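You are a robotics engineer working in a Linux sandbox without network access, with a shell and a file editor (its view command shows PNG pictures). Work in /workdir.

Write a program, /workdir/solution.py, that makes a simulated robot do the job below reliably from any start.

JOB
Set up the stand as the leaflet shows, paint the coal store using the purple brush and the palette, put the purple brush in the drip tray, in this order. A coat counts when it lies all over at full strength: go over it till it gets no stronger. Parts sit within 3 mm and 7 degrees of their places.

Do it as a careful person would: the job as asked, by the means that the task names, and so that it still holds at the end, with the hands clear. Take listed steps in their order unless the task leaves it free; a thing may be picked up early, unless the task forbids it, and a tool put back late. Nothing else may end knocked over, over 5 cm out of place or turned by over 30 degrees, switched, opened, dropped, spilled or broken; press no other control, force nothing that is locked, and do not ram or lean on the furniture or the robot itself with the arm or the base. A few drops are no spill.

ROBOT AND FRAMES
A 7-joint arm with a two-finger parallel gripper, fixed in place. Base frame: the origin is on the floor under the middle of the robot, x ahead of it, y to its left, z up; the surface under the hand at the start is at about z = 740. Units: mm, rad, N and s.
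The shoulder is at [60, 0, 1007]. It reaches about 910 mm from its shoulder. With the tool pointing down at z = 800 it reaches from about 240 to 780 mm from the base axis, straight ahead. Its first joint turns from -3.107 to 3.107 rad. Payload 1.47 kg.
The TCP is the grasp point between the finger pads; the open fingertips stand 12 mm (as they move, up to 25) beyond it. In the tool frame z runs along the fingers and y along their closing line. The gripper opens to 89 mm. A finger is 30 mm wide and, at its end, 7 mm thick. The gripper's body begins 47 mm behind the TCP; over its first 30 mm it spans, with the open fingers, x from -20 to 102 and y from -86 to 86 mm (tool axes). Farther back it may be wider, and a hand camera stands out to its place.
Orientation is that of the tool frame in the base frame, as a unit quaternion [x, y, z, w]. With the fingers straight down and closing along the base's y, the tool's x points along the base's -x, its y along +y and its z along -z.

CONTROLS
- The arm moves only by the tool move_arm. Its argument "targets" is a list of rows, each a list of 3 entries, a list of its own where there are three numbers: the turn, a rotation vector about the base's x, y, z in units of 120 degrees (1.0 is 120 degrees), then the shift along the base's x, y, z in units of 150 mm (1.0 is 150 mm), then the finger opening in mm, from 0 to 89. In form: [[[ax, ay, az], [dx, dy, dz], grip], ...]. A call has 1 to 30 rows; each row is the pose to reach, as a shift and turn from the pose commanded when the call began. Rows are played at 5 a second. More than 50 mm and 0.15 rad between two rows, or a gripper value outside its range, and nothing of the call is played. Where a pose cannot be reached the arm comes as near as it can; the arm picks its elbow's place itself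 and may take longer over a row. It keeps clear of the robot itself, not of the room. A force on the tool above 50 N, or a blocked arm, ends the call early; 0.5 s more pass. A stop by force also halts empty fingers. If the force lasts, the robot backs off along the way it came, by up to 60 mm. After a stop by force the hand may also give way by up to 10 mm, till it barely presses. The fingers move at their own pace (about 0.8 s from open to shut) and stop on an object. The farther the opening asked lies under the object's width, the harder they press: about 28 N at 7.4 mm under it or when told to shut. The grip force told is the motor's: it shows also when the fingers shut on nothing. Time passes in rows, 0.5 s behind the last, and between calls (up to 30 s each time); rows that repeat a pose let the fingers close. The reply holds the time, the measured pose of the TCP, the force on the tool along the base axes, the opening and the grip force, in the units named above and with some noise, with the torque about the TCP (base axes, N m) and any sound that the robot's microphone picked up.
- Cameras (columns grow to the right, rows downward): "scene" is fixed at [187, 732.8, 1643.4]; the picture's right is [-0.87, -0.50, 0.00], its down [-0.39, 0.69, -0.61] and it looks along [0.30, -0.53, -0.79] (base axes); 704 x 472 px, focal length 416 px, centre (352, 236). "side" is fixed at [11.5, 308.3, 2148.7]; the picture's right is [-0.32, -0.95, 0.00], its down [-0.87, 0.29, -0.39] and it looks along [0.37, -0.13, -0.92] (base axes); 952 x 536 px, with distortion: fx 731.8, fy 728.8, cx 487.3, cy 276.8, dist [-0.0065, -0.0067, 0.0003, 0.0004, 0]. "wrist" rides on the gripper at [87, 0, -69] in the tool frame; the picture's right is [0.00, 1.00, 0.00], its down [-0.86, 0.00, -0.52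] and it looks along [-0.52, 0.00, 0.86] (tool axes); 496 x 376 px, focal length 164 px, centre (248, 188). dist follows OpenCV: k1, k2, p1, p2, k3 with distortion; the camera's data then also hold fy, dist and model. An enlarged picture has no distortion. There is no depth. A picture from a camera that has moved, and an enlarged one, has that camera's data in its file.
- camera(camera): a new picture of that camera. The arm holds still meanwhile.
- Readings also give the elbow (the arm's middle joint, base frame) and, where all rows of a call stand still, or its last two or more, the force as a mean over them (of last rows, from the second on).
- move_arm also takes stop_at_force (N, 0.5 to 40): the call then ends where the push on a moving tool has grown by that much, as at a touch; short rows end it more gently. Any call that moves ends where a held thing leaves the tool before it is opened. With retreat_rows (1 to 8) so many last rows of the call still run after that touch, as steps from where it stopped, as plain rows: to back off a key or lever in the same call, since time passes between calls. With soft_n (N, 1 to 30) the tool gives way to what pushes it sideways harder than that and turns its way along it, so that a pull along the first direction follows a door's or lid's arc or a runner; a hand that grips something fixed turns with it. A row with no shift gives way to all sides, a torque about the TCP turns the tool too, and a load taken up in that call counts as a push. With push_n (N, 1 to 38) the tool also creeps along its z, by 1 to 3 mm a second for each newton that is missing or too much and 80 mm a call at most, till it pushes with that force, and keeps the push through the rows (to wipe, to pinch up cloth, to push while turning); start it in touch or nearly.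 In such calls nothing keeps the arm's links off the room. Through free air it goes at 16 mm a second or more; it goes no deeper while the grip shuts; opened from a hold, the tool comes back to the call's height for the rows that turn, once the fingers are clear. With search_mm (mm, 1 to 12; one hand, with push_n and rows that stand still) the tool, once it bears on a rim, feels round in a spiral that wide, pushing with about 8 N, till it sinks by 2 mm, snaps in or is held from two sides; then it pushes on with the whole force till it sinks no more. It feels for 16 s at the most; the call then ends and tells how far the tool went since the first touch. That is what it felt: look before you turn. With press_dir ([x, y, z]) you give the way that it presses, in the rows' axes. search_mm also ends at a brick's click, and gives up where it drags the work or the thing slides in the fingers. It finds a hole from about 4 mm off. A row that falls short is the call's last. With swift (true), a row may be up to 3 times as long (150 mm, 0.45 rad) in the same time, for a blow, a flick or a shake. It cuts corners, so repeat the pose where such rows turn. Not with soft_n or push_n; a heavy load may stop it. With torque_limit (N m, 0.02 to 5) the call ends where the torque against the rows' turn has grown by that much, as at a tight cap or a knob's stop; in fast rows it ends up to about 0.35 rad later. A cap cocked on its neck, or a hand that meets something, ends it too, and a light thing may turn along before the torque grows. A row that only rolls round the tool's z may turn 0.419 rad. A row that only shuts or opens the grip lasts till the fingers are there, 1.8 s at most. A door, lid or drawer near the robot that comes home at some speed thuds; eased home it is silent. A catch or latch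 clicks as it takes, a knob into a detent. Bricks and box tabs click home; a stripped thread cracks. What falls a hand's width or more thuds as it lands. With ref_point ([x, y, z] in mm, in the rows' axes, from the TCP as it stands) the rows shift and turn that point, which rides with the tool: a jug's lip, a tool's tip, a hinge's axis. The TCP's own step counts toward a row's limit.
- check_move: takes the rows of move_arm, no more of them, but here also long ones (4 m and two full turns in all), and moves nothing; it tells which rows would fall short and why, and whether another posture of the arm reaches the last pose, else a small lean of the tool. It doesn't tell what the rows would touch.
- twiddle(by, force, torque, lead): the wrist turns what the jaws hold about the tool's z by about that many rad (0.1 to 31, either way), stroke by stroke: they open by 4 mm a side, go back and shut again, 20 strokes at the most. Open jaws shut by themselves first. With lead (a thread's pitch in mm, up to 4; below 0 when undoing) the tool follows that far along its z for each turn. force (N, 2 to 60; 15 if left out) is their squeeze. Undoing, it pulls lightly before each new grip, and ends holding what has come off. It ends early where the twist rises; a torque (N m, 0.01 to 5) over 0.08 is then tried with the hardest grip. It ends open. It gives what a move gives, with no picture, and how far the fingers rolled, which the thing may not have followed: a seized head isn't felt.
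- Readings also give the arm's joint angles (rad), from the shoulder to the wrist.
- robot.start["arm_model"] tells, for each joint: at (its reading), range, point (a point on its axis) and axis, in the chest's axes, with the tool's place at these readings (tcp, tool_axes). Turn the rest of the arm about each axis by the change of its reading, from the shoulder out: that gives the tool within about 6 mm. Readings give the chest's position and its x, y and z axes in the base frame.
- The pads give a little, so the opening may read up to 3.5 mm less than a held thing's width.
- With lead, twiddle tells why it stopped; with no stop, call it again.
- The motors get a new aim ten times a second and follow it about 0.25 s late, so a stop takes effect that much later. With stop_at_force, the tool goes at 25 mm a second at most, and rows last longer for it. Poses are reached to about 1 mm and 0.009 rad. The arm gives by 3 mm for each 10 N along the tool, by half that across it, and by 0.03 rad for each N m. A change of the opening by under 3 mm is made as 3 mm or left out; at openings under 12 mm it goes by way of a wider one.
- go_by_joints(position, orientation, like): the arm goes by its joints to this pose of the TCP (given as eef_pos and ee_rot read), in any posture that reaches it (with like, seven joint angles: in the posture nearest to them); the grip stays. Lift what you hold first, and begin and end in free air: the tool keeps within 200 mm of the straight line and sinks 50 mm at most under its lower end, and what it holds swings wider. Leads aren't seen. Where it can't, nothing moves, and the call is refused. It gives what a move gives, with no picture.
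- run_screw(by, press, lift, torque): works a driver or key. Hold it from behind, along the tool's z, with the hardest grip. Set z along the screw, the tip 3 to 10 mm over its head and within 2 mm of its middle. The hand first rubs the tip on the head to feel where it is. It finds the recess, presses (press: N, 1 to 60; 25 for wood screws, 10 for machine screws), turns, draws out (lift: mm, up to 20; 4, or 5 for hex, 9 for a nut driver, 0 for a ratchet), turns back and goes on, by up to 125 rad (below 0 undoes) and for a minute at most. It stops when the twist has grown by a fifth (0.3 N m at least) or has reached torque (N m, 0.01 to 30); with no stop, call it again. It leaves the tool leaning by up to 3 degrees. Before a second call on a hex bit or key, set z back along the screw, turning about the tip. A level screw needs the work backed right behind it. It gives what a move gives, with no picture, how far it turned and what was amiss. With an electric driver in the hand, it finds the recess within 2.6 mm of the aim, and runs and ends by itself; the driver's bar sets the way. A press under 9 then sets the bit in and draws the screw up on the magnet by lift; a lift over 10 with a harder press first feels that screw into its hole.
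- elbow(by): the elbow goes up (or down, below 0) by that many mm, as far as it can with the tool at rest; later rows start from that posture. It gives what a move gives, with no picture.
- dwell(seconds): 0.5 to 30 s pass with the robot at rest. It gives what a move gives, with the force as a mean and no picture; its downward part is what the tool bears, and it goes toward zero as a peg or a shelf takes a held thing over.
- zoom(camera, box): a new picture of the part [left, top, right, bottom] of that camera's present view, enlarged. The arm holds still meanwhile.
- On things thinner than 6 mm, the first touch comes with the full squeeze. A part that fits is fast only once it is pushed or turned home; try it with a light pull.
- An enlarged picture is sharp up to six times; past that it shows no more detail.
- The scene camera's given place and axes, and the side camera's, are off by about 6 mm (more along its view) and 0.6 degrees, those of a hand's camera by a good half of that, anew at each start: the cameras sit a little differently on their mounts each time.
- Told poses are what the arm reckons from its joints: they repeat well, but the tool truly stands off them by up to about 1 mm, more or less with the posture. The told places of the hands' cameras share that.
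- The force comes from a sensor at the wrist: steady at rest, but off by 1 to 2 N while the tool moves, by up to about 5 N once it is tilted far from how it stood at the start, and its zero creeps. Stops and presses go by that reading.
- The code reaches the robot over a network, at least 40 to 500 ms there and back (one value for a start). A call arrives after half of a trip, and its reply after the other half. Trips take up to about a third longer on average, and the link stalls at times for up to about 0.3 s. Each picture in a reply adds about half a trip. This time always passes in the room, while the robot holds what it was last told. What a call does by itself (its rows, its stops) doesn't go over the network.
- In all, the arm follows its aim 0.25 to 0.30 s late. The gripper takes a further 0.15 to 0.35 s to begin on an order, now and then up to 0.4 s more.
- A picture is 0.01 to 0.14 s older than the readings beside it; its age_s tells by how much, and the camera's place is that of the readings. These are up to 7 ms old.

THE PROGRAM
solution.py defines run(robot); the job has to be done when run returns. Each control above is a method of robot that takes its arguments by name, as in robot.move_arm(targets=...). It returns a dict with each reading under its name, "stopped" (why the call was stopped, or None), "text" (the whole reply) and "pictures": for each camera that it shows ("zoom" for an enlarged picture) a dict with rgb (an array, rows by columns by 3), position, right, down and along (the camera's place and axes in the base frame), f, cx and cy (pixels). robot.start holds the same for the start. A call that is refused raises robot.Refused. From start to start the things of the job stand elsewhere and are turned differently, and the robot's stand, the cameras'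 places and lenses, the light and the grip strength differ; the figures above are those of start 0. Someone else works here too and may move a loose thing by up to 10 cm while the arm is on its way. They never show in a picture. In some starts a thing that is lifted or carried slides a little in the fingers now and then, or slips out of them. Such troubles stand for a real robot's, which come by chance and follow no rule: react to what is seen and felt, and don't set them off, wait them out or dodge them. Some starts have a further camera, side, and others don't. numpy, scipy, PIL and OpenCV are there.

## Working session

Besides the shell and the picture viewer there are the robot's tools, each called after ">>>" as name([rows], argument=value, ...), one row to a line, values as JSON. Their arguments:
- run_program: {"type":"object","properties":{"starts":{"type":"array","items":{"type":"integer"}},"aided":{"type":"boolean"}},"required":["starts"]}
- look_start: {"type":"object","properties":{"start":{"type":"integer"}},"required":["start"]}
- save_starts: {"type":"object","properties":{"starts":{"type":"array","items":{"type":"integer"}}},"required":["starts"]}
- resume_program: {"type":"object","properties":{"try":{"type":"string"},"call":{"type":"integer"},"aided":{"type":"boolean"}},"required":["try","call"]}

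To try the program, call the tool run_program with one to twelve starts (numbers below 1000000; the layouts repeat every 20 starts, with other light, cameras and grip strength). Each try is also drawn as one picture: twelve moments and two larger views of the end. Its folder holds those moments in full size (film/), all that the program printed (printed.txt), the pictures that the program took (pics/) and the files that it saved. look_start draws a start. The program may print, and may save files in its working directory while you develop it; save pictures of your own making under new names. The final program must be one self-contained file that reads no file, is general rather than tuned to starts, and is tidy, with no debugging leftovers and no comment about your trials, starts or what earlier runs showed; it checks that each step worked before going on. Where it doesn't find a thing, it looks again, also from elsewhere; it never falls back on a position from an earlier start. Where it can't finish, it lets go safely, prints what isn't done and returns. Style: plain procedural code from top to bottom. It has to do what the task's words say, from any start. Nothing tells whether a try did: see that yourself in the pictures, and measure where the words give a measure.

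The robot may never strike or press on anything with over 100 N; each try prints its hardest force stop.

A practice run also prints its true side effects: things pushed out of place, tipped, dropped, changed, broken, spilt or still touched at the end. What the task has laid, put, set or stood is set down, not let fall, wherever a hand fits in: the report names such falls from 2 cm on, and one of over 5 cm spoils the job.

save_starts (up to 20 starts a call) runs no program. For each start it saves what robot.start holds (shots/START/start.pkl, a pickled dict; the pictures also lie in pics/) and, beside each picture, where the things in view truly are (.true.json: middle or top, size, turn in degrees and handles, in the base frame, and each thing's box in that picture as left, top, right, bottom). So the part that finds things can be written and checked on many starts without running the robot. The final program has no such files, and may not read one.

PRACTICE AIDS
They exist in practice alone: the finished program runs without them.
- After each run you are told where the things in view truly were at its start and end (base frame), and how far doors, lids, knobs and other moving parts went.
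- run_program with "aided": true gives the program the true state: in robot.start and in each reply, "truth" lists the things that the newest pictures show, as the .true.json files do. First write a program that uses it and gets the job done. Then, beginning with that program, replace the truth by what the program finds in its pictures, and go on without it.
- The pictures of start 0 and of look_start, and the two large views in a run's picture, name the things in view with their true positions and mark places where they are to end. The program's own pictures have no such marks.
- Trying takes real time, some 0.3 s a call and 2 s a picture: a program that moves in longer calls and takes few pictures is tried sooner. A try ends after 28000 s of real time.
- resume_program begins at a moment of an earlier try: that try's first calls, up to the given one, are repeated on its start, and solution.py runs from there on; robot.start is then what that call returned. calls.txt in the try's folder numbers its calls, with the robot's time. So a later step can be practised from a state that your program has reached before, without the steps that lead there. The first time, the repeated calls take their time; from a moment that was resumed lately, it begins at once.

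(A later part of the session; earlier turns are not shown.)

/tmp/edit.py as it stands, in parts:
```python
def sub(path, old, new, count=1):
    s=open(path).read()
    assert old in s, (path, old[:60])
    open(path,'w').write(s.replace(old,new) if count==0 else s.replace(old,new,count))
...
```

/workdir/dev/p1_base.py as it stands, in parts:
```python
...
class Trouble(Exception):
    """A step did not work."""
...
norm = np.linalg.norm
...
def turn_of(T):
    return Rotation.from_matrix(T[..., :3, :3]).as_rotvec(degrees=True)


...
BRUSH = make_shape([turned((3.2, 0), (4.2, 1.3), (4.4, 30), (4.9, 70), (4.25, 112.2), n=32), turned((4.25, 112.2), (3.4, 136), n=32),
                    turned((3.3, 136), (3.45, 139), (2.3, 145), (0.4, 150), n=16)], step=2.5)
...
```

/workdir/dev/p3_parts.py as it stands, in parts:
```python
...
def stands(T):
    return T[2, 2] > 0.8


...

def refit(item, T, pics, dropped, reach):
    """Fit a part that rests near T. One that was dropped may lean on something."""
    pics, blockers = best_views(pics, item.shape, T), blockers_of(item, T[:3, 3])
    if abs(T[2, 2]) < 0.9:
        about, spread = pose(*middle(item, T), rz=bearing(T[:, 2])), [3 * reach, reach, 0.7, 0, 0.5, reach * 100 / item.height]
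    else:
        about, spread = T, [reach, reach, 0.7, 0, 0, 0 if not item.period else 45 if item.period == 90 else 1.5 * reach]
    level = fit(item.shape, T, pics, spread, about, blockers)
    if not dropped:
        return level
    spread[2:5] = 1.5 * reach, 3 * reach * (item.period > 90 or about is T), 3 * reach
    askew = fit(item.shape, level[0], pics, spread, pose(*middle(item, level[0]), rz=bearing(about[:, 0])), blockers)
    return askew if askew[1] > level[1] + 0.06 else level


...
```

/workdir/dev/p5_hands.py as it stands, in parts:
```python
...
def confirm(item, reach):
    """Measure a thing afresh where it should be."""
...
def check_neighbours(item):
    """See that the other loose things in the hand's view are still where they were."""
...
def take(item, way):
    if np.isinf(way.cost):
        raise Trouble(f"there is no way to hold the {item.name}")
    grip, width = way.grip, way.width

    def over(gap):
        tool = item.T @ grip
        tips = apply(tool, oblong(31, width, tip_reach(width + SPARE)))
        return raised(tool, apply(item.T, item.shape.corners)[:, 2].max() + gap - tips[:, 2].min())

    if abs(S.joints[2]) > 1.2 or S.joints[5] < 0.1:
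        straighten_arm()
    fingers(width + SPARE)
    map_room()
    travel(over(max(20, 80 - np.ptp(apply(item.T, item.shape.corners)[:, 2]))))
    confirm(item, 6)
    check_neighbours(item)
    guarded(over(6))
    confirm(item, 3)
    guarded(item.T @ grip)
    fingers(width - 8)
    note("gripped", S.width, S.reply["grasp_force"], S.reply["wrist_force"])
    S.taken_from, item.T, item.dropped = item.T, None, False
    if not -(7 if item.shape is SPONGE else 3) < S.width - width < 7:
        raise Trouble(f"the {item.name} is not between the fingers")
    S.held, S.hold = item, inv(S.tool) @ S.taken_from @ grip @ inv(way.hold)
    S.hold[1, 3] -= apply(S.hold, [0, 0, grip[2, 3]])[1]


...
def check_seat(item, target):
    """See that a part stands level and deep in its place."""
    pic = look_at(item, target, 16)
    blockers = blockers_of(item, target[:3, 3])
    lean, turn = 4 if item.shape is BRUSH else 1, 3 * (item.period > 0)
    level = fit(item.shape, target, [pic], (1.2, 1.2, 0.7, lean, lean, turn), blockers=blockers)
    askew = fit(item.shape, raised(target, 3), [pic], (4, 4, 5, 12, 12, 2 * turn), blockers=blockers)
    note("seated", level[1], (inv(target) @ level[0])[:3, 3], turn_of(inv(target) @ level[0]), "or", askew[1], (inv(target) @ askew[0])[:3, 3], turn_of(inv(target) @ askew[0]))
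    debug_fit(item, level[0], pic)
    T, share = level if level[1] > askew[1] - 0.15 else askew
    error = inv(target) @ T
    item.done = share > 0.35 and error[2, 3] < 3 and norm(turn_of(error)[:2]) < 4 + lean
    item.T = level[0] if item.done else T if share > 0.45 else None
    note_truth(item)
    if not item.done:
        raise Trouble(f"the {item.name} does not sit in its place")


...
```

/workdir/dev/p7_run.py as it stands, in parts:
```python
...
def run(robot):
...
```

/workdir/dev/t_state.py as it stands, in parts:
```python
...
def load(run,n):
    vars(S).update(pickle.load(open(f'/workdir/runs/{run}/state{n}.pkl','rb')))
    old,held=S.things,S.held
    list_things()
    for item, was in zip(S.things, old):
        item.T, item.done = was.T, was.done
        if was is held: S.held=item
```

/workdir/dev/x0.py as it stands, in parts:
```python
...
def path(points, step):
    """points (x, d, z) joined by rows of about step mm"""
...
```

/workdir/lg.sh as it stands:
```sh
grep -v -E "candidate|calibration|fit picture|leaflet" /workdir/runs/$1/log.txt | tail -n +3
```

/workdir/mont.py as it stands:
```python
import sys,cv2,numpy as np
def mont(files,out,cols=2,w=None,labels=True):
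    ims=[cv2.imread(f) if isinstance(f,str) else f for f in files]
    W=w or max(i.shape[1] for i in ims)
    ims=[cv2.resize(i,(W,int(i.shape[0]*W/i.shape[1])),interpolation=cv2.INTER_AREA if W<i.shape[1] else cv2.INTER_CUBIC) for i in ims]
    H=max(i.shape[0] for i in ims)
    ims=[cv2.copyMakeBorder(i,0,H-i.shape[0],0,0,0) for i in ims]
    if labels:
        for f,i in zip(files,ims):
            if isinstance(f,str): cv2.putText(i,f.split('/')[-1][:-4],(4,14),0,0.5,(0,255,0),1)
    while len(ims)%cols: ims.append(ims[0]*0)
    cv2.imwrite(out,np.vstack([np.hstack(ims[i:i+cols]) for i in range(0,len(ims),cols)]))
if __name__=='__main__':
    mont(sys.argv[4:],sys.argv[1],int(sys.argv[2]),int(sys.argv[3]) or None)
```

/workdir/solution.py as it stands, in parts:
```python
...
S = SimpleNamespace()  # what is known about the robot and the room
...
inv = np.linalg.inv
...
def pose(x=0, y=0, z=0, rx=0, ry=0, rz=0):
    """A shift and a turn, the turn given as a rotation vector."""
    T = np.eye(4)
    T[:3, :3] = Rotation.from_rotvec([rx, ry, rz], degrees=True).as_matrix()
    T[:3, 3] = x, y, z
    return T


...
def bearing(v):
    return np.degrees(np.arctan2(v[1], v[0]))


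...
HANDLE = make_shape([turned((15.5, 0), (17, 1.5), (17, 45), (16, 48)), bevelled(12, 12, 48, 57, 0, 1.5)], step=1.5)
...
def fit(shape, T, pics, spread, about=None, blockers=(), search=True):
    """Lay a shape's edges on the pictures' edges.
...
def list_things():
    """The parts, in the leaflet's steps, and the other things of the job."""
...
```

View /workdir/tmp_m.png

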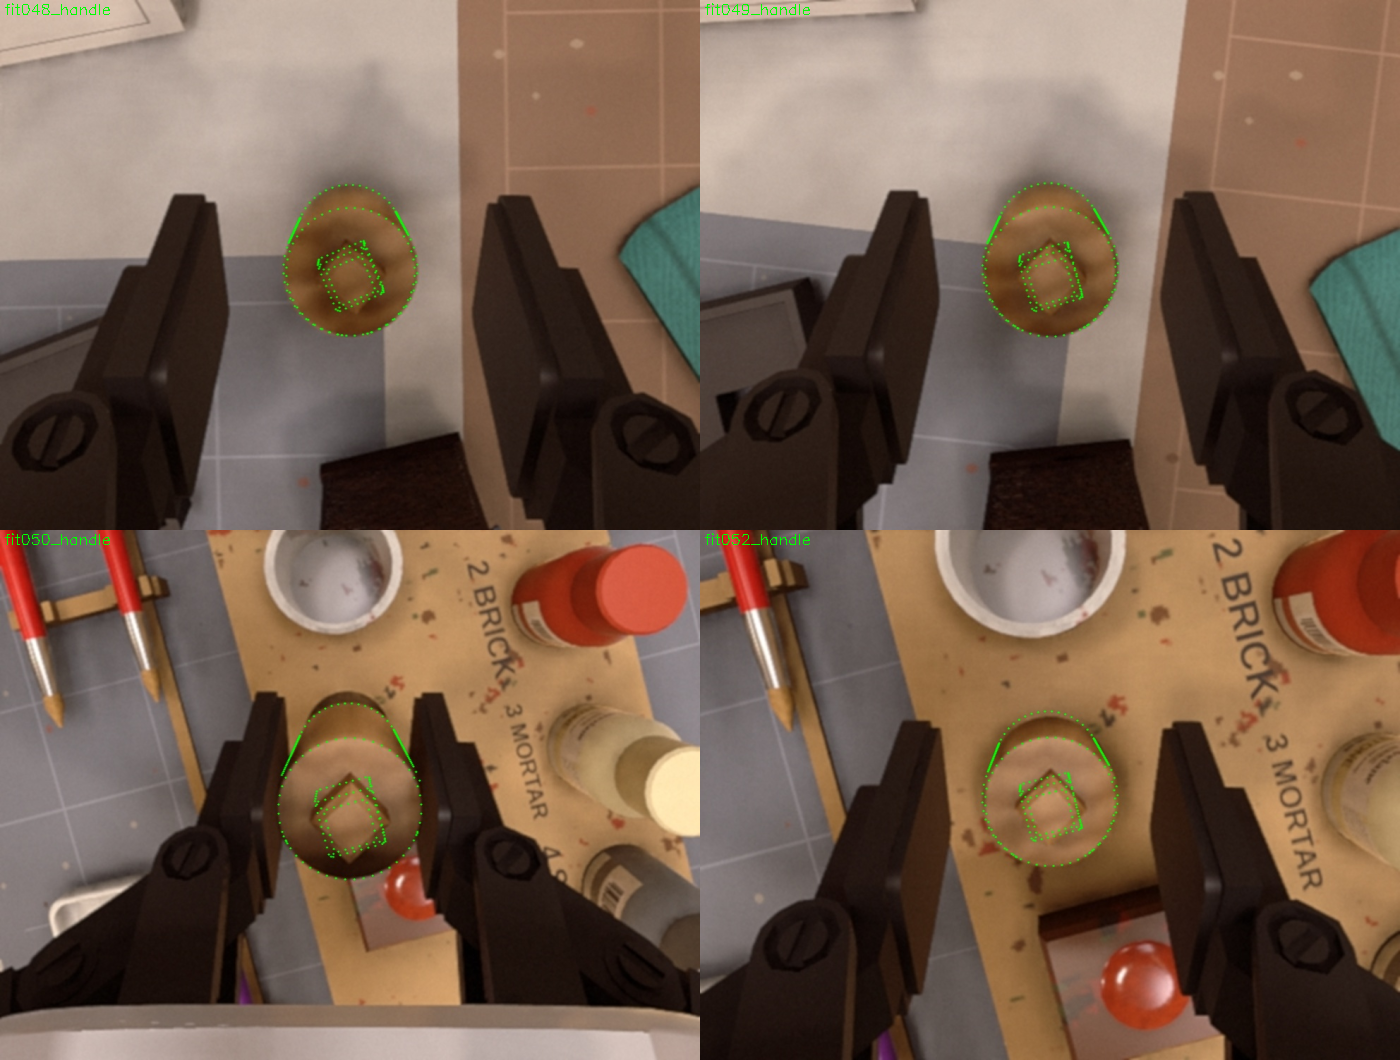

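```bash
cd /workdir && cat dev/edit.py; cat dev/t_state.py; cat > dev/t_yaw.py <<'EOF'
import sys, glob, pickle
sys.path.insert(0, '/workdir')
import solution as s
from solution import *
s.note = lambda *a: None
S.reply = {}
list_things()
handle = [p for p in S.parts if p.name == 'handle'][0]
for f in sorted(glob.glob('/workdir/runs/03[3-7]*/fit*_handle.jpg')):
    d = pickle.load(open(f[:-11] + '.pkl', 'rb'))
    if d['held']: continue
    S.stand = d['stand']
    res = []
    for yaw in range(-45, 45, 15):
        T, share = fit(HANDLE, d['T'] @ pose(rz=yaw), [d['pic']], [3, 3, .7, 0, 0, 8], d['T'])
        res.append((round(share, 2), round(bearing((inv(d['T']) @ T)[:, 0]))))
    print(f[14:-11], res)
EOF
python3 dev/t_yaw.py
```

```text
def sub(path, old, new, count=1):
    s=open(path).read()
    assert old in s, (path, old[:60])
    open(path,'w').write(s.replace(old,new) if count==0 else s.replace(old,new,count))
def between(path, a, b, new):
    s=open(path).read()
    i=s.index(a); j=s.index(b,i) if b else len(s)
    open(path,'w').write(s[:i]+new+s[j:])
from off import *
import glob
load_parts(globals(),'p1_base','p2_stand','p3_parts','p4_room','p5_hands',*[f[13:-3] for f in glob.glob('/workdir/dev/p6_*.py')])
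def load(run,n):
    vars(S).update(pickle.load(open(f'/workdir/runs/{run}/state{n}.pkl','rb')))
    old,held=S.things,S.held
    list_things()
    for item, was in zip(S.things, old):
        item.T, item.done = was.T, was.done
        if was is held: S.held=item
034_start1/fit048 [(0.58, -48), (0.59, -29), (0.83, 0), (0.84, 0), (0.62, 13), (0.63, 27)]
034_start1/fit049 [(0.58, -39), (0.61, -31), (0.86, 0), (0.86, 0), (0.66, 12), (0.63, 31)]
034_start1/fit052 [(0.45, -45), (0.49, -25), (0.69, 0), (0.71, 0), (0.71, 1), (0.49, 29)]
035_start2/fit046 [(0.53, -45), (0.54, -31), (0.78, 0), (0.77, 0), (0.77, 0), (0.56, 26)]
035_start2/fit047 [(0.53, -46), (0.53, -30), (0.79, 0), (0.79, 0), (0.79, 0), (0.55, 29)]
035_start2/fit050 [(0.41, -42), (0.44, -30), (0.68, 0), (0.68, 0), (0.68, 0), (0.41, 32)]
035_start3/fit070 [(0.63, -40), (0.71, -32), (0.94, 0), (0.94, 0), (0.94, 0), (0.66, 28)]
035_start3/fit071 [(0.63, -49), (0.69, -32), (0.87, 0), (0.87, 0), (0.86, 0), (0.64, 24)]
035_start3/fit074 [(0.46, -49), (0.52, -29), (0.72, 0), (0.73, 0), (0.72, 0), (0.49, 29)]
035_start4/fit049 [(0.64, -42), (0.67, -28), (0.91, 0), (0.92, 0), (0.93, 0), (0.67, 26)]
035_start4/fit050 [(0.61, -44), (0.61, -33), (0.66, -12), (0.91, 0), (0.9, 0), (0.63, 30)]
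035_start4/fit053 [(0.38, -49), (0.41, -29), (0.67, 0), (0.68, 0), (0.68, 0), (0.4, 33)]
035_start5/fit058 [(0.66, -50), (0.67, -23), (0.83, -2), (0.87, 0), (0.67, 11), (0.7, 30)]
035_start5/fit059 [(0.68, -48), (0.68, -29), (0.74, -5), (0.92, 0), (0.69, 14), (0.67, 24)]
035_start5/fit061 [(0.66, -40), (0.66, -23), (0.88, -1), (0.87, 0), (0.87, 0), (0.69, 26)]
035_start5/fit062 [(0.69, -48), (0.68, -27), (0.87, -1), (0.89, 0), (0.89, 1), (0.65, 29)]
035_start5/fit063 [(0.64, -42), (0.62, -27), (0.67, -16), (0.89, 0), (0.87, 0), (0.66, 25)]
035_start5/fit066 [(0.48, -45), (0.47, -28), (0.68, -2), (0.71, 0), (0.53, 13), (0.47, 29)]
035_start6/fit046 [(0.62, -40), (0.64, -28), (0.88, 0), (0.89, 0), (0.88, 0), (0.65, 26)]
035_start6/fit047 [(0.6, -44), (0.62, -29), (0.88, 0), (0.88, 0), (0.67, 8), (0.63, 27)]
035_start6/fit050 [(0.47, -44), (0.43, -27), (0.48, -18), (0.7, 0), (0.69, 0), (0.47, 22)]
035_start7/fit046 [(0.63, -47), (0.64, -27), (0.84, 0), (0.84, 0), (0.84, 1), (0.63, 29)]
035_start7/fit047 [(0.6, -41), (0.62, -28), (0.69, -4), (0.86, 0), (0.65, 11), (0.63, 32)]
035_start7/fit050 [(0.51, -50), (0.53, -29), (0.53, -15), (0.75, 0), (0.56, 11), (0.54, 22)]
037_start10/fit060 [(0.69, -48), (0.7, -26), (0.92, -1), (0.9, 0), (0.9, 2), (0.68, 27)]
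037_start10/fit061 [(0.68, -44), (0.67, -27), (0.92, -1), (0.92, 0), (0.92, 1), (0.68, 30)]
037_start10/fit064 [(0.52, -45), (0.52, -26), (0.76, -1), (0.76, 0), (0.74, 1), (0.54, 27)]
037_start11/fit056 [(0.62, -44), (0.63, -23), (0.81, -1), (0.8, 0), (0.8, 1), (0.67, 30)]
037_start11/fit057 [(0.61, -46), (0.61, -33), (0.78, -1), (0.78, 0), (0.77, 1), (0.59, 32)]
037_start11/fit060 [(0.5, -46), (0.5, -31), (0.73, -1), (0.72, 0), (0.73, 1), (0.49, 30)]
037_start12/fit046 [(0.64, -44), (0.69, -30), (0.85, -1), (0.84, 0), (0.84, 1), (0.65, 29)]
037_start12/fit047 [(0.61, -45), (0.64, -22), (0.83, -1), (0.85, 0), (0.84, 1), (0.65, 29)]
037_start12/fit050 [(0.48, -44), (0.47, -28), (0.66, -2), (0.67, 0), (0.63, 2), (0.46, 27)]
037_start13/fit048 [(0.76, -56), (0.62, -37), (0.63, -13), (0.63, 0), (0.77, 27), (0.76, 30)]
037_start13/fit049 [(0.76, -58), (0.63, -36), (0.67, -17), (0.65, 1), (0.78, 27), (0.76, 30)]
037_start13/fit052 [(0.72, -59), (0.51, -35), (0.55, -14), (0.55, -1), (0.71, 28), (0.73, 30)]
037_start2/fit046 [(0.55, -45), (0.56, -26), (0.79, -1), (0.79, 0), (0.8, 1), (0.56, 24)]
037_start2/fit047 [(0.62, -43), (0.61, -25), (0.82, -2), (0.78, 0), (0.79, 2), (0.64, 28)]
037_start2/fit050 [(0.47, -47), (0.49, -29), (0.53, -10), (0.67, 1), (0.67, 2), (0.48, 29)]
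037_start7/fit058 [(0.69, -46), (0.63, -26), (0.87, -1), (0.86, 0), (0.86, 1), (0.65, 28)]
037_start7/fit059 [(0.67, -40), (0.68, -27), (0.84, -2), (0.84, 0), (0.84, 1), (0.68, 30)]
037_start7/fit062 [(0.54, -42), (0.56, -31), (0.75, -1), (0.75, 0), (0.74, 2), (0.56, 26)]
037_start8/fit046 [(0.61, -47), (0.63, -25), (0.63, -9), (0.77, 0), (0.76, 1), (0.65, 24)]
037_start8/fit047 [(0.61, -44), (0.62, -29), (0.65, -10), (0.71, 0), (0.71, 3), (0.63, 27)]
037_start8/fit050 [(0.54, -46), (0.56, -30), (0.7, -1), (0.7, 0), (0.68, 1), (0.57, 28)]
037_start9/fit046 [(0.67, -44), (0.69, -26), (0.88, -1), (0.87, 0), (0.87, 2), (0.69, 24)]
037_start9/fit047 [(0.61, -45), (0.64, -28), (0.83, -1), (0.83, 0), (0.83, 1), (0.65, 25)]
037_start9/fit050 [(0.52, -39), (0.54, -28), (0.72, -1), (0.71, 0), (0.7, 1), (0.52, 29)]
```

```bash
cd /workdir && cat > /tmp/e1.py <<'EOF'
import sys; sys.path.insert(0,'/workdir/dev')
from edit import *
p='/workdir/dev/p3_parts.py'
sub(p,'''def refit(item, T, pics, dropped, reach):''','''def fit_part(item, T, *arguments, **options):
    """Fit a part near T. The handle's round body says nothing about its square peg, so that is tried at every turn."""
    yaws = range(-45, 45, 15) if item.shape is HANDLE and stands(T) else [0]
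    return max((fit(item.shape, T @ pose(rz=yaw), *arguments, **options) for yaw in yaws), key=lambda found: found[1])


def refit(item, T, pics, dropped, reach):''')
sub(p,'''0 if not item.period else 45 if item.period == 90 else 1.5 * reach]
    level = fit(item.shape, T, pics, spread, about, blockers)''','''8 if item.shape is HANDLE else 1.5 * reach * (item.period > 0)]
    level = fit_part(item, T, pics, spread, about, blockers)''')
p='/workdir/dev/p5_hands.py'
sub(p,'''    lean, turn = 4 if item.shape is BRUSH else 1, 3 * (item.period > 0)
    level = fit(item.shape, target,''','''    lean, turn = 4 if item.shape is BRUSH else 1, 8 if item.shape is HANDLE else 3 * (item.period > 0)
    level = fit_part(item, target,''')
sub(p,'''and norm(turn_of(error)[:2]) < 4 + lean''','''and norm(turn_of(error)[:2]) < 4 + lean and abs(turn_of(error)[2]) < 6''')
sub(p,'''    confirm(item, 6)
    check_neighbours(item)
''','''    planned = item.T
    confirm(item, 6)
    if norm(turn_of(item.T @ inv(planned))) > 12:
        raise Trouble(f"the {item.name} is turned otherwise than it seemed")
    check_neighbours(item)
''')
EOF
python3 /tmp/e1.py; sh lg.sh 037_start2 | grep -n -B32 -A25 "takes no paint" | cut -c1-200
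```

```text
309-[732.9] easiest [ inf  inf 1.68 1.73]
310-[739.3] travel 22 rows, height 152.44 joints [ 0.3   0.09  0.26  2.24  0.16  1.02 -0.21] planned [ 0.56  0.09  0.    2.23  0.18  1.03 -0.22]
311-[739.3] hold 0.84 [0.84 0.84 0.74 0.69] [ 0.24 -0.06 -0.23] [-0.01  0.01  0.05] 9.9
312-[744.6] dip stopped in row 11: t [ 0.13 -0.78 19.8 ] [0.3, -0.7, 1.4]
313-[745.8] bristles [-0.71  0.61 -0.24]
314-[751.1] travel 14 rows, height 212.9 joints [ 0.44 -0.53  0.27  2.8   0.51  0.76 -0.39] planned [ 0.71 -0.52 -0.02  2.81  0.31  0.7  -0.24]
315-[751.1] hold 0.89 [0.88 0.88 0.7  0.47] [-0.03 -0.11 -0.08] [0.   0.02 0.08] 9.9
316-[762.1] easiest [ inf  inf 1.68 1.73]
317-[767.4] travel 14 rows, height 212.15 joints [ 0.3   0.09  0.26  2.23  0.15  1.03 -0.21] planned [ 0.56  0.09  0.    2.23  0.18  1.03 -0.22]
318-[767.4] hold 0.88 [0.89 0.88 0.77 0.57] [ 1.02 -0.05  0.78] [-0.01  0.22  0.06] 9.6
319-[772.2] dip stopped in row 9: th [-0.41 -0.68 20.61] [0.6, -0.6, 1.0]
320-[773.3] bristles [-0.77  0.63 -0.26]
321-[778.6] travel 14 rows, height 213.3 joints [ 0.44 -0.51  0.27  2.81  0.52  0.73 -0.41] planned [ 0.71 -0.49 -0.02  2.83  0.32  0.67 -0.26]
322-[778.6] hold 0.89 [0.9  0.92 0.71 0.62] [0.09 0.17 0.1 ] [ 0.01  0.01 -0.14] 9.6
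323-[789.6] easiest [ inf  inf 1.68 1.73]
324-[794.5] travel 14 rows, height 212.98 joints [ 0.3   0.09  0.26  2.23  0.15  1.03 -0.2 ] planned [ 0.56  0.09  0.    2.23  0.17  1.04 -0.22]
325-[794.5] hold 0.91 [0.91 0.91 0.71 0.61] [ 0.07 -0.01  0.16] [ 0.   -0.04  0.01] 9.6
326-[799.9] dip stopped in row 12: t [-0.5  -0.1  19.84] [0.4, -0.8, 1.4]
327-[801.1] bristles [-0.7   0.61 -0.26]
328-[806.4] travel 14 rows, height 213.6 joints [ 0.45 -0.48  0.27  2.83  0.53  0.69 -0.42] planned [ 0.72 -0.47 -0.02  2.84  0.34  0.64 -0.27]
329-[806.4] hold 0.91 [0.91 0.92 0.68 0.6 ] [-0.01  0.1  -0.06] [ 0.01 -0.   -0.08] 9.6
330-[817.4] easiest [ inf  inf 1.68 1.73]
331-[822.3] travel 14 rows, height 213.12 joints [ 0.3   0.08  0.26  2.24  0.15  1.03 -0.2 ] planned [ 0.56  0.09  0.    2.23  0.17  1.04 -0.22]
332-[822.3] hold 0.82 [0.82 0.81 0.73 0.57] [ 0.02 -0.13  0.1 ] [-0.01 -0.03  0.12] 9.6
333-[827.2] dip stopped in row 9: th [ 0.04 -0.72 19.65] [0.5, -0.6, 1.1]
334-[828.3] bristles [-0.63  0.38 -0.28]
335-[828.3] hold 0.88 [0.89 0.93 0.7  0.63] [-0.02 -0.    0.09] [-0.    0.02  0.01] 9.6
336-[833.6] dip stopped in row 10: t [ 0.73  0.13 19.5 ] [0.4, -0.6, 1.1]
337-[834.8] bristles [-0.59  0.37 -0.31]
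338-[834.8] hold 0.83 [0.82 0.83 0.71 0.67] [-0.13 -0.01 -0.02] [ 0.    0.04 -0.  ] 9.6
339-[840.1] dip stopped in row 9: th [ 0.1  -0.29 19.92] [0.6, -0.5, 1.4]
340-[841.2] bristles [-0.51  0.38 -0.27]
341:[841.2] TROUBLE the brush takes no paint
342-[841.2] CHECKPOINT 438 1
343-[848.1] travel 22 rows, height 152.9 joints [ 0.35 -0.33  0.44  2.67  0.7   0.72  1.56] planned [ 0.81 -0.3  -0.02  2.69  0.51  0.64  1.7 ]
344-[848.1] store 0.61 [0.21 0.91 0.43] [ 0.03 -0.11 -1.96]
345-[849.9]       TRUTH coal store [ -0.55 -43.46  96.96] yaw 0.03 tilt 0 foot [803.0, 871.0]
346-[849.9] easiest [ inf  inf 1.68 1.73]
347-[856.4] travel 22 rows, height 153.24 joints [ 0.3   0.09  0.27  2.23  0.15  1.03 -0.2 ] planned [ 0.56  0.09  0.    2.23  0.17  1.04 -0.22]
348-[856.4] hold 0.91 [0.91 0.91 0.69 0.67] [0.17 0.08 0.09] [ 0.    0.02 -0.06] 9.6
349-[861.9] dip stopped in row 12: t [-0.36 -0.42 19.49] [0.2, -1.0, 1.3]
350-[863.0] bristles [-0.66  0.61 -0.26]
351-[868.2] travel 14 rows, height 213.4 joints [ 0.43 -0.54  0.27  2.8   0.51  0.77 -0.39] planned [ 0.71 -0.52 -0.02  2.81  0.31  0.71 -0.24]
352-[868.2] hold 0.9 [0.87 0.9  0.75 0.65] [-0.19 -0.03  0.03] [0.01 0.1  0.01] 9.6
353-[879.2] easiest [ inf  inf 1.68 1.73]
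354-[884.3] travel 14 rows, height 213.23 joints [ 0.3   0.09  0.27  2.23  0.14  1.04 -0.2 ] planned [ 0.56  0.09  0.    2.23  0.17  1.04 -0.22]
355-[884.3] hold 0.83 [0.83 0.8  0.72 0.66] [-0.07 -0.01  0.04] [-0.01  0.05  0.03] 9.6
356-[889.2] dip stopped in row 10: t [-0.04  0.75 19.64] [0.2, -0.8, 1.1]
357-[890.4] bristles [-0.66  0.61 -0.26]
358-[895.8] travel 14 rows, height 213.4 joints [ 0.44 -0.5   0.28  2.81  0.52  0.74 -0.4 ] planned [ 0.72 -0.49 -0.02  2.82  0.32  0.68 -0.25]
359-[895.8] hold 0.9 [0.9  0.91 0.75 0.44] [0.89 0.06 0.65] [ 0.02  0.18 -0.09] 9.6
360-[906.8] easiest [ inf  inf 1.68 1.73]
361-[912.0] travel 14 rows, height 213.83 joints [ 0.3   0.09  0.27  2.23  0.15  1.04 -0.2 ] planned [ 0.56  0.09  0.    2.23  0.17  1.05 -0.22]
362-[912.0] hold 0.83 [0.83 0.82 0.64 0.67] [-0.02 -0.08  0.08] [-0.02 -0.01  0.1 ] 9.6
363-[917.1] dip stopped in row 10: t [-0.39 -0.04 19.9 ] [0.1, -0.6, 1.2]
364-[918.2] bristles [-0.72  0.61 -0.26]
365-[923.5] travel 14 rows, height 214.1 joints [ 0.45 -0.48  0.27  2.82  0.53  0.7  -0.41] planned [ 0.72 -0.47 -0.02  2.83  0.33  0.65 -0.27]
366-[923.5] hold 0.9 [0.91 0.91 0.76 0.63] [0.01 0.09 0.08] [ 0.02  0.08 -0.1 ] 9.6
```

```bash
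cd /workdir && sh lg.sh 037_start8 | grep -E -A5 "\] coat|TROUBLE" | grep -v -E "travel|hold|easiest|--" | cut -c1-160; grep -h "\] coat" runs/03[3-7]*/log.txt | cut -c1-60 | tr '\n' ';'
```

```text
[766.1] coat 0.4 0.31 gain 0.51 
 [[0.41 0.39 0.41 0.4  0.4 ]
 [0.4  0.36 0.43 0.39 0.45]
 [0.4  0.42 0.48 0.45 0.34]
 [0.36 0.39 0.46 0.47 0.51]
 [0.41 0.47 0.35 0.4  0.31]]
[885.5] coat 0.4 0.33 gain 0.13 
 [[0.37 0.4  0.37 0.38 0.38]
 [0.33 0.34 0.38 0.4  0.51]
 [0.4  0.44 0.42 0.47 0.47]
 [0.36 0.38 0.39 0.44 0.47]
 [0.4  0.4  0.44 0.42 0.33]]
[1003.9] coat 0.39 0.25 gain 0.07 
 [[0.34 0.4  0.4  0.36 0.36]
 [0.39 0.29 0.39 0.36 0.43]
 [0.47 0.39 0.38 0.41 0.43]
 [0.36 0.39 0.38 0.43 0.44]
 [0.36 0.38 0.36 0.43 0.25]]
[1123.5] coat 0.39 0.28 gain 0.1 
 [[0.41 0.37 0.38 0.39 0.41]
 [0.39 0.29 0.34 0.35 0.47]
 [0.42 0.49 0.47 0.47 0.39]
 [0.35 0.39 0.37 0.49 0.41]
 [0.4  0.34 0.44 0.41 0.28]]
[1241.7] coat 0.38 0.25 gain 0.07 
 [[0.34 0.4  0.37 0.38 0.34]
 [0.36 0.36 0.35 0.36 0.4 ]
 [0.41 0.48 0.46 0.43 0.43]
 [0.34 0.39 0.36 0.44 0.38]
 [0.35 0.3  0.38 0.42 0.25]]
[1241.7] TROUBLE the coat does not come to full strength
[1241.7] CHECKPOINT 639 1
[1243.0] store 0.75 [0.04 0.3  0.06] [-0.09 -0.01  0.04]
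[1244.3]       TRUTH coal store [ -0.62 -42.52  97.32] yaw -3.07 tilt 1 foot [803.0, 872.0]
[1364.6] coat 0.35 0.27 gain 0.07 
 [[0.35 0.43 0.35 0.35 0.33]
 [0.34 0.34 0.34 0.34 0.41]
 [0.37 0.41 0.38 0.39 0.37]
 [0.34 0.27 0.34 0.39 0.38]
 [0.33 0.39 0.4  0.32 0.32]]
[1484.9] coat 0.38 0.24 gain 0.08 
 [[0.37 0.34 0.38 0.4  0.37]
 [0.38 0.31 0.31 0.36 0.41]
 [0.35 0.39 0.4  0.42 0.43]
 [0.38 0.35 0.38 0.43 0.43]
 [0.41 0.37 0.4  0.37 0.24]]
[1604.9] coat 0.39 0.26 gain 0.08 
 [[0.38 0.39 0.36 0.38 0.39]
 [0.38 0.34 0.39 0.41 0.42]
 [0.42 0.43 0.44 0.51 0.46]
 [0.36 0.36 0.35 0.43 0.51]
 [0.38 0.42 0.35 0.42 0.26]]
[1724.6] coat 0.41 0.34 gain 0.16 
 [[0.38 0.42 0.44 0.41 0.34]
 [0.4  0.37 0.54 0.39 0.46]
 [0.46 0.47 0.43 0.5  0.36]
 [0.37 0.36 0.49 0.46 0.46]
 [0.35 0.4  0.38 0.41 0.41]]
[1844.8] coat 0.39 0.33 gain 0.08 
 [[0.37 0.34 0.41 0.41 0.37]
 [0.35 0.33 0.4  0.36 0.39]
 [0.39 0.42 0.42 0.4  0.44]
 [0.34 0.37 0.36 0.43 0.49]
 [0.39 0.42 0.4  0.43 0.33]]
[956.0] coat 0.42 0.37 gain 0.48 ;[1066.2] coat 0.44 0.38 gain 0.06 ;[923.0] coat 0.42 0.36 gain 0.49 ;[1043.1] coat 0.43 0.35 gain 0.07 ;[1153.7] coat 0.44 0.39 gain 0.51 ;[1268.4] coat 0.45 0.41 gain 0.05 ;[772.9] coat 0.35 0.03 gain 0.43 ;[893.9] coat 0.39 0.32 gain 0.36 ;[1012.9] coat 0.38 0.32 gain 0.04 ;[900.0] coat 0.42 0.35 gain 0.51 ;[1016.9] coat 0.41 0.36 gain 0.08 ;[1133.1] coat 0.4 0.36 gain 0.11 ;[1250.7] coat 0.43 0.36 gain 0.06 ;[1134.2] coat 0.44 0.29 gain 0.51 ;[1270.8] coat 0.42 0.38 gain 0.2 ;[1406.8] coat 0.42 0.36 gain 0.04 ;[896.9] coat 0.44 0.35 gain 0.51 ;[1029.0] coat 0.43 0.36 gain 0.11 ;[1161.3] coat 0.42 0.37 gain 0.06 ;[970.1] coat 0.43 0.34 gain 0.23 ;[1086.6] coat 0.44 0.38 gain 0.06 ;[766.1] coat 0.4 0.31 gain 0.51 ;[885.5] coat 0.4 0.33 gain 0.13 ;[1003.9] coat 0.39 0.25 gain 0.07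 ;[1123.5] coat 0.39 0.28 gain 0.1 ;[1241.7] coat 0.38 0.25 gain 0.07 ;[1364.6] coat 0.35 0.27 gain 0.07 ;[1484.9] coat 0.38 0.24 gain 0.08 ;[1604.9] coat 0.39 0.26 gain 0.08 ;[1724.6] coat 0.41 0.34 gain 0.16 ;[1844.8] coat 0.39 0.33 gain 0.08 ;[790.3] coat 0.42 0.31 gain 0.48 ;[908.6] coat 0.41 0.34 gain 0.08 ;[1025.2] coat 0.4 0.31 gain 0.08 ;
```

```bash
cd /workdir && ls runs/037_start8/w_*.png | wc -l; python3 - <<'EOF'
import cv2, glob, numpy as np
ims=[cv2.imread(f) for f in sorted(glob.glob('/workdir/runs/037_start8/w_*.png'))]
ims=[np.clip(i*1.8,0,255).astype(np.uint8) for i in ims]
while len(ims)%6: ims.append(ims[0]*0)
cv2.imwrite('/workdir/tmp_m.png', np.vstack([np.hstack(ims[i:i+6]) for i in range(0,len(ims),6)]))
EOF
grep -h "bristles" runs/03[3-7]*/log.txt | awk '{gsub(/[\[\]]/,""); print $4}' | sort -n | uniq -c | tr '\n' ';'; ls runs/037_start2/pics | tail -5; ls runs/037_start2/pics | wc -l; grep -n "82[6-9]\.\|83[0-9]\." runs/037_start2/calls.txt | head -20 | cut -c1-150
```

```text
12
      2 0.37;      3 0.38;      1 0.44;      1 0.49;      1 0.54;      1 0.6;      7 0.61;      3 0.62;      1 0.63;      2 0.68;      4 0.69;      5 0.7;      2 0.71;      3 0.72;     12 0.73;     26 0.74;     14 0.75;     16 0.76;     12 0.77;      9 0.78;     11 0.79;      5 0.8;      2 0.81;      1 0.82;607_zoom.png
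609_zoom.json
609_zoom.png
613_zoom.json
613_zoom.png
342
426:426 827.2 s move_arm
427:427 828.3 s move_arm
428:428 828.6 s zoom
429:429 828.9 s zoom
430:430 830.9 s move_arm
431:431 833.6 s move_arm
432:432 834.8 s move_arm
433:433 835.0 s zoom
434:434 835.4 s zoom
435:435 837.5 s move_arm
```

View /workdir/tmp_m.png

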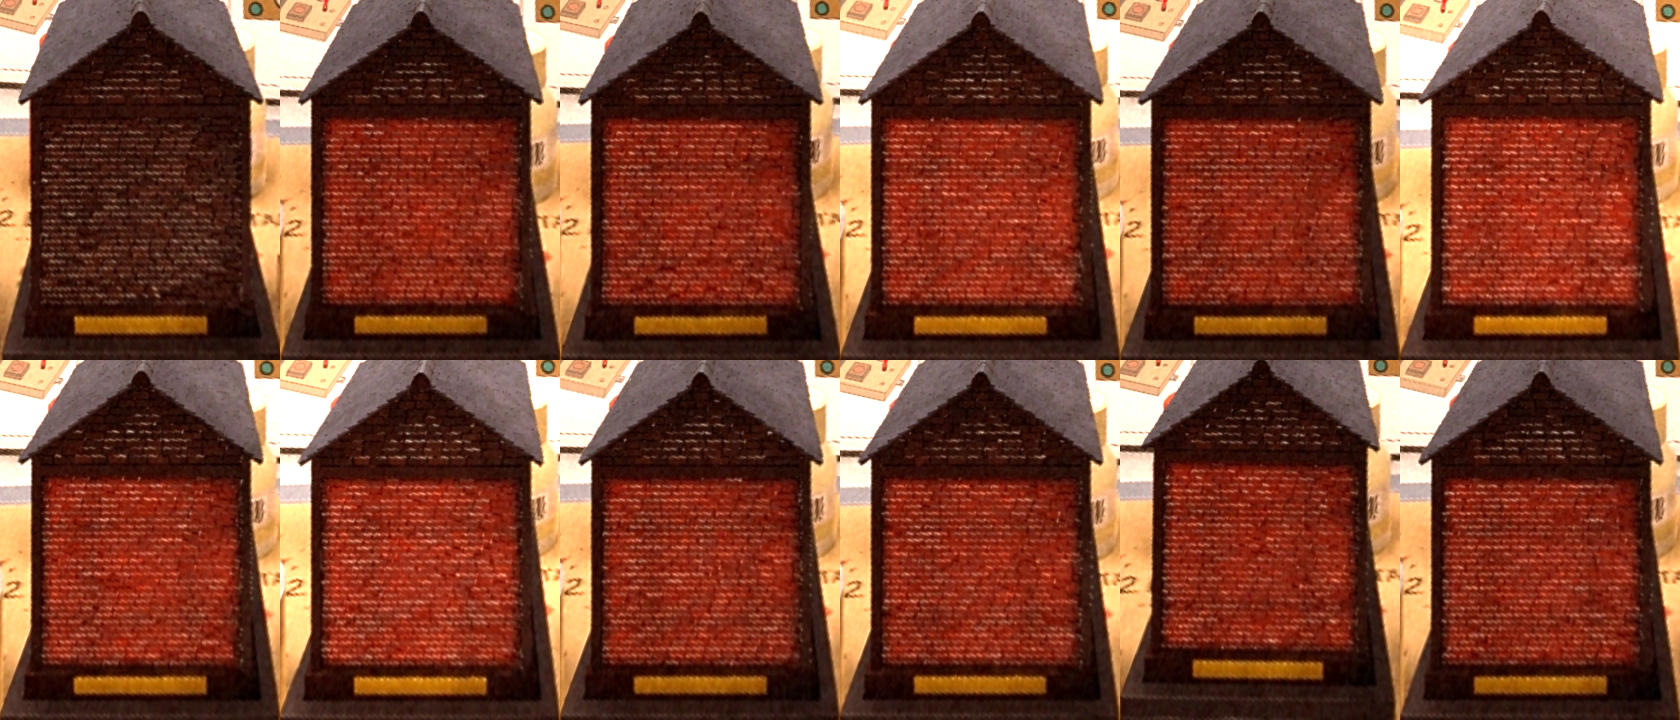

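```bash
cd /workdir && for r in 037_start8 037_start2 037_start10 037_start12; do sh lg.sh $r | grep -E -A1 "\] store " | grep -v "^--" | cut -c1-120 | sed 's/TRUTH coal store//; s/foot.*//' | paste - - | cut -c1-150; echo; done; ls runs/037_start2/pics | grep -E "^(41[0-9]|42[0-9]|43[0-9]).*png"
```

```text
[645.2] store 0.72 [-0.29  0.23  0.21] [-0.02 -0.   -0.25]	[646.6]        [ -0.62 -43.52  97.32] yaw 0.93 tilt 0 
[764.7] store 0.71 [-0.53  0.89  0.07] [-0.04 -0.03 -2.64]	[766.1]        [ -0.62 -42.52  97.32] yaw -2.07 tilt 0 
[884.2] store 0.73 [0.14 0.29 0.  ] [-0.05 -0.02 -0.33]	[885.5]        [ -0.62 -42.52  97.32] yaw -2.07 tilt 0 
[1002.5] store 0.74 [-0.1  -0.2   0.02] [-0.01 -0.04 -0.89]	[1003.9]        [ -0.62 -42.52  97.32] yaw -3.07 tilt 0 
[1122.1] store 0.69 [ 0.16 -0.36 -0.04] [-0.03 -0.01  0.08]	[1123.5]        [ -0.62 -43.52  97.32] yaw -3.07 tilt 0 
[1240.3] store 0.72 [-0.01  0.89  0.21] [-0.13  0.01 -0.28]	[1241.7]        [ -0.62 -42.52  97.32] yaw -3.07 tilt 1 
[1243.0] store 0.75 [0.04 0.3  0.06] [-0.09 -0.01  0.04]	[1244.3]        [ -0.62 -42.52  97.32] yaw -3.07 tilt 1 
[1363.2] store 0.69 [-0.02 -0.95 -0.01] [ 0.06 -0.03 -0.66]	[1364.6]        [ -0.62 -43.52  97.32] yaw -4.07 tilt 0 
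[1483.6] store 0.73 [-0.   -0.03 -0.15] [ 0.04 -0.02  0.72]	[1484.9]        [ -0.62 -42.52  97.32] yaw -3.07 tilt 0 
[1603.6] store 0.75 [ 0.03 -0.01 -0.03] [ 0.03 -0.03 -0.17]	[1604.9]        [ -0.62 -42.52  97.32] yaw -3.07 tilt 0 
[1723.2] store 0.57 [ 0.91 -0.29  0.02] [0.1  0.05 0.36]	[1724.6]        [  0.39 -40.52  97.32] yaw -4.07 tilt 2 
[1843.4] store 0.71 [-0.67  0.28  0.05] [-0.02 -0.02  0.12]	[1844.8]        [ -0.62 -43.52  97.32] yaw -3.07 tilt 0 

[731.2] store 0.54 [ 0.73 -0.15 -0.15] [0.07 0.   0.35]	[732.9]        [  0.16 -44.17  96.96] yaw 1.03 tilt 0 
[848.1] store 0.61 [0.21 0.91 0.43] [ 0.03 -0.11 -1.96]	[849.9]        [ -0.55 -43.46  96.96] yaw 0.03 tilt 0 
[968.4] store 0.6 [-0.02 -0.14  0.08] [ 0.07 -0.04 -0.16]	[970.1]        [ -0.55 -43.46  96.96] yaw 0.03 tilt 0 
[1084.9] store 0.6 [-0.02 -0.05 -0.05] [ 0.05 -0.01 -0.21]	[1086.6]        [ -0.55 -43.46  96.96] yaw -0.97 tilt 0 

[781.9] store 0.8 [-0.17  0.22  0.12] [ 0.04 -0.   -0.09]	[783.2]        [ -1.27 -42.89  97.94] yaw 0.08 tilt 0 
[898.7] store 0.74 [ 0.01  0.82 -0.05] [-0.02 -0.02 -1.  ]	[900.0]        [ -1.27 -41.89  97.94] yaw -0.92 tilt 0 
[1015.6] store 0.76 [-0.01  0.34  0.02] [-0.01 -0.02 -0.73]	[1016.9]        [ -1.27 -41.89  97.94] yaw -1.92 tilt 0 
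[1131.8] store 0.74 [ 0.32 -0.02 -0.03] [ 0.03 -0.01 -0.14]	[1133.1]        [ -0.27 -41.88  97.94] yaw -1.92 tilt 0 
[1249.3] store 0.76 [-0.11  0.21  0.02] [-0.   -0.02  0.01]	[1250.7]        [ -0.27 -41.88  97.94] yaw -1.92 tilt 0 

[761.8] store 0.75 [-0.56 -0.27 -0.13] [ 0.06 -0.03 -0.04]	[763.8]        [ -1.75 -44.21  96.68] yaw -0.08 tilt 0 
[895.1] store 0.72 [-0.28  0.77  0.31] [-0.   -0.01 -1.07]	[896.9]        [ -1.74 -43.21  96.68] yaw -1.08 tilt 0 
[1027.0] store 0.68 [0.06 1.07 0.25] [-0.16  0.05 -1.8 ]	[1029.0]        [ -1.74 -42.21  96.68] yaw -3.08 tilt 1 
[1159.3] store 0.71 [-0.2  -0.88 -0.14] [ 0.07 -0.05 -0.67]	[1161.3]        [ -1.74 -43.21  96.68] yaw -3.08 tilt 0 

413_zoom.png
422_zoom.png
423_zoom.png
425_zoom.png
429_zoom.png
432_zoom.png
436_zoom.png
```

```bash
cd /workdir && ls runs/037_start2/pics | grep -E "png" | awk -F_ '$1>=395 && $1<=470' | tr '\n' ' '; python3 - <<'EOF'
import json,glob
for f in sorted(glob.glob('/workdir/runs/037_start2/pics/*_zoom.json')):
    n=int(f.split('/')[-1][:3])
    if 405<=n<=450:
        d=json.load(open(f)); print(n, {k:(round(v) if isinstance(v,float) else v) for k,v in d.items() if k in('f','cx','cy','clock','time')})
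EOF
```

```text
402_zoom.png 403_zoom.png 413_zoom.png 422_zoom.png 423_zoom.png 425_zoom.png 429_zoom.png 432_zoom.png 436_zoom.png 440_zoom.png 443_zoom.png 448_zoom.png 453_zoom.png 456_zoom.png 461_zoom.png 465_zoom.png 468_zoom.png 413 {'f': 378, 'cx': 256, 'cy': 109}
422 {'f': 436, 'cx': 216, 'cy': 157}
423 {'f': 164, 'cx': 248, 'cy': 188}
425 {'f': 322, 'cx': 242, 'cy': 145}
429 {'f': 304, 'cx': 251, 'cy': 136}
432 {'f': 363, 'cx': 468, 'cy': 143}
436 {'f': 297, 'cx': 252, 'cy': 141}
440 {'f': 308, 'cx': 253, 'cy': 293}
443 {'f': 302, 'cx': 252, 'cy': 136}
448 {'f': 296, 'cx': 252, 'cy': 141}
```

```bash
cd /workdir && grep -c zoom runs/037_start2/calls.txt; tail -2 runs/037_start2/calls.txt; cat runs/037_start2/pics/429_zoom.json | tr -d ' \n' | cut -c1-400; echo; python3 - <<'EOF'
import json,glob
fs=[]
for f in sorted(glob.glob('/workdir/runs/037_start2/pics/*_zoom.json')):
    d=json.load(open(f))
    if d['cy']>280 and int(f.split('/')[-1][:3])>430: fs.append(f[:-4]+'png')
print(len(fs), [f.split('/')[-1][:3] for f in fs])
import subprocess
subprocess.run(['python3','/workdir/mont.py','/workdir/tmp_m.png','4','400']+fs[:12])
EOF
```

```text
168
558 1109.8 s zoom
559 1112.3 s move_arm
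{"position":[399.8,164.0,922.3],"right":[-0.6894,-0.6934,-0.2098],"down":[-0.7205,0.6863,0.0995],"along":[0.075,0.2197,-0.9727],"f":304.0,"cx":251.1,"cy":136.2,"age_s":0.114}

14 ['440', '453', '465', '478', '483', '488', '500', '512', '525', '537', '554', '566', '579', '591']
```

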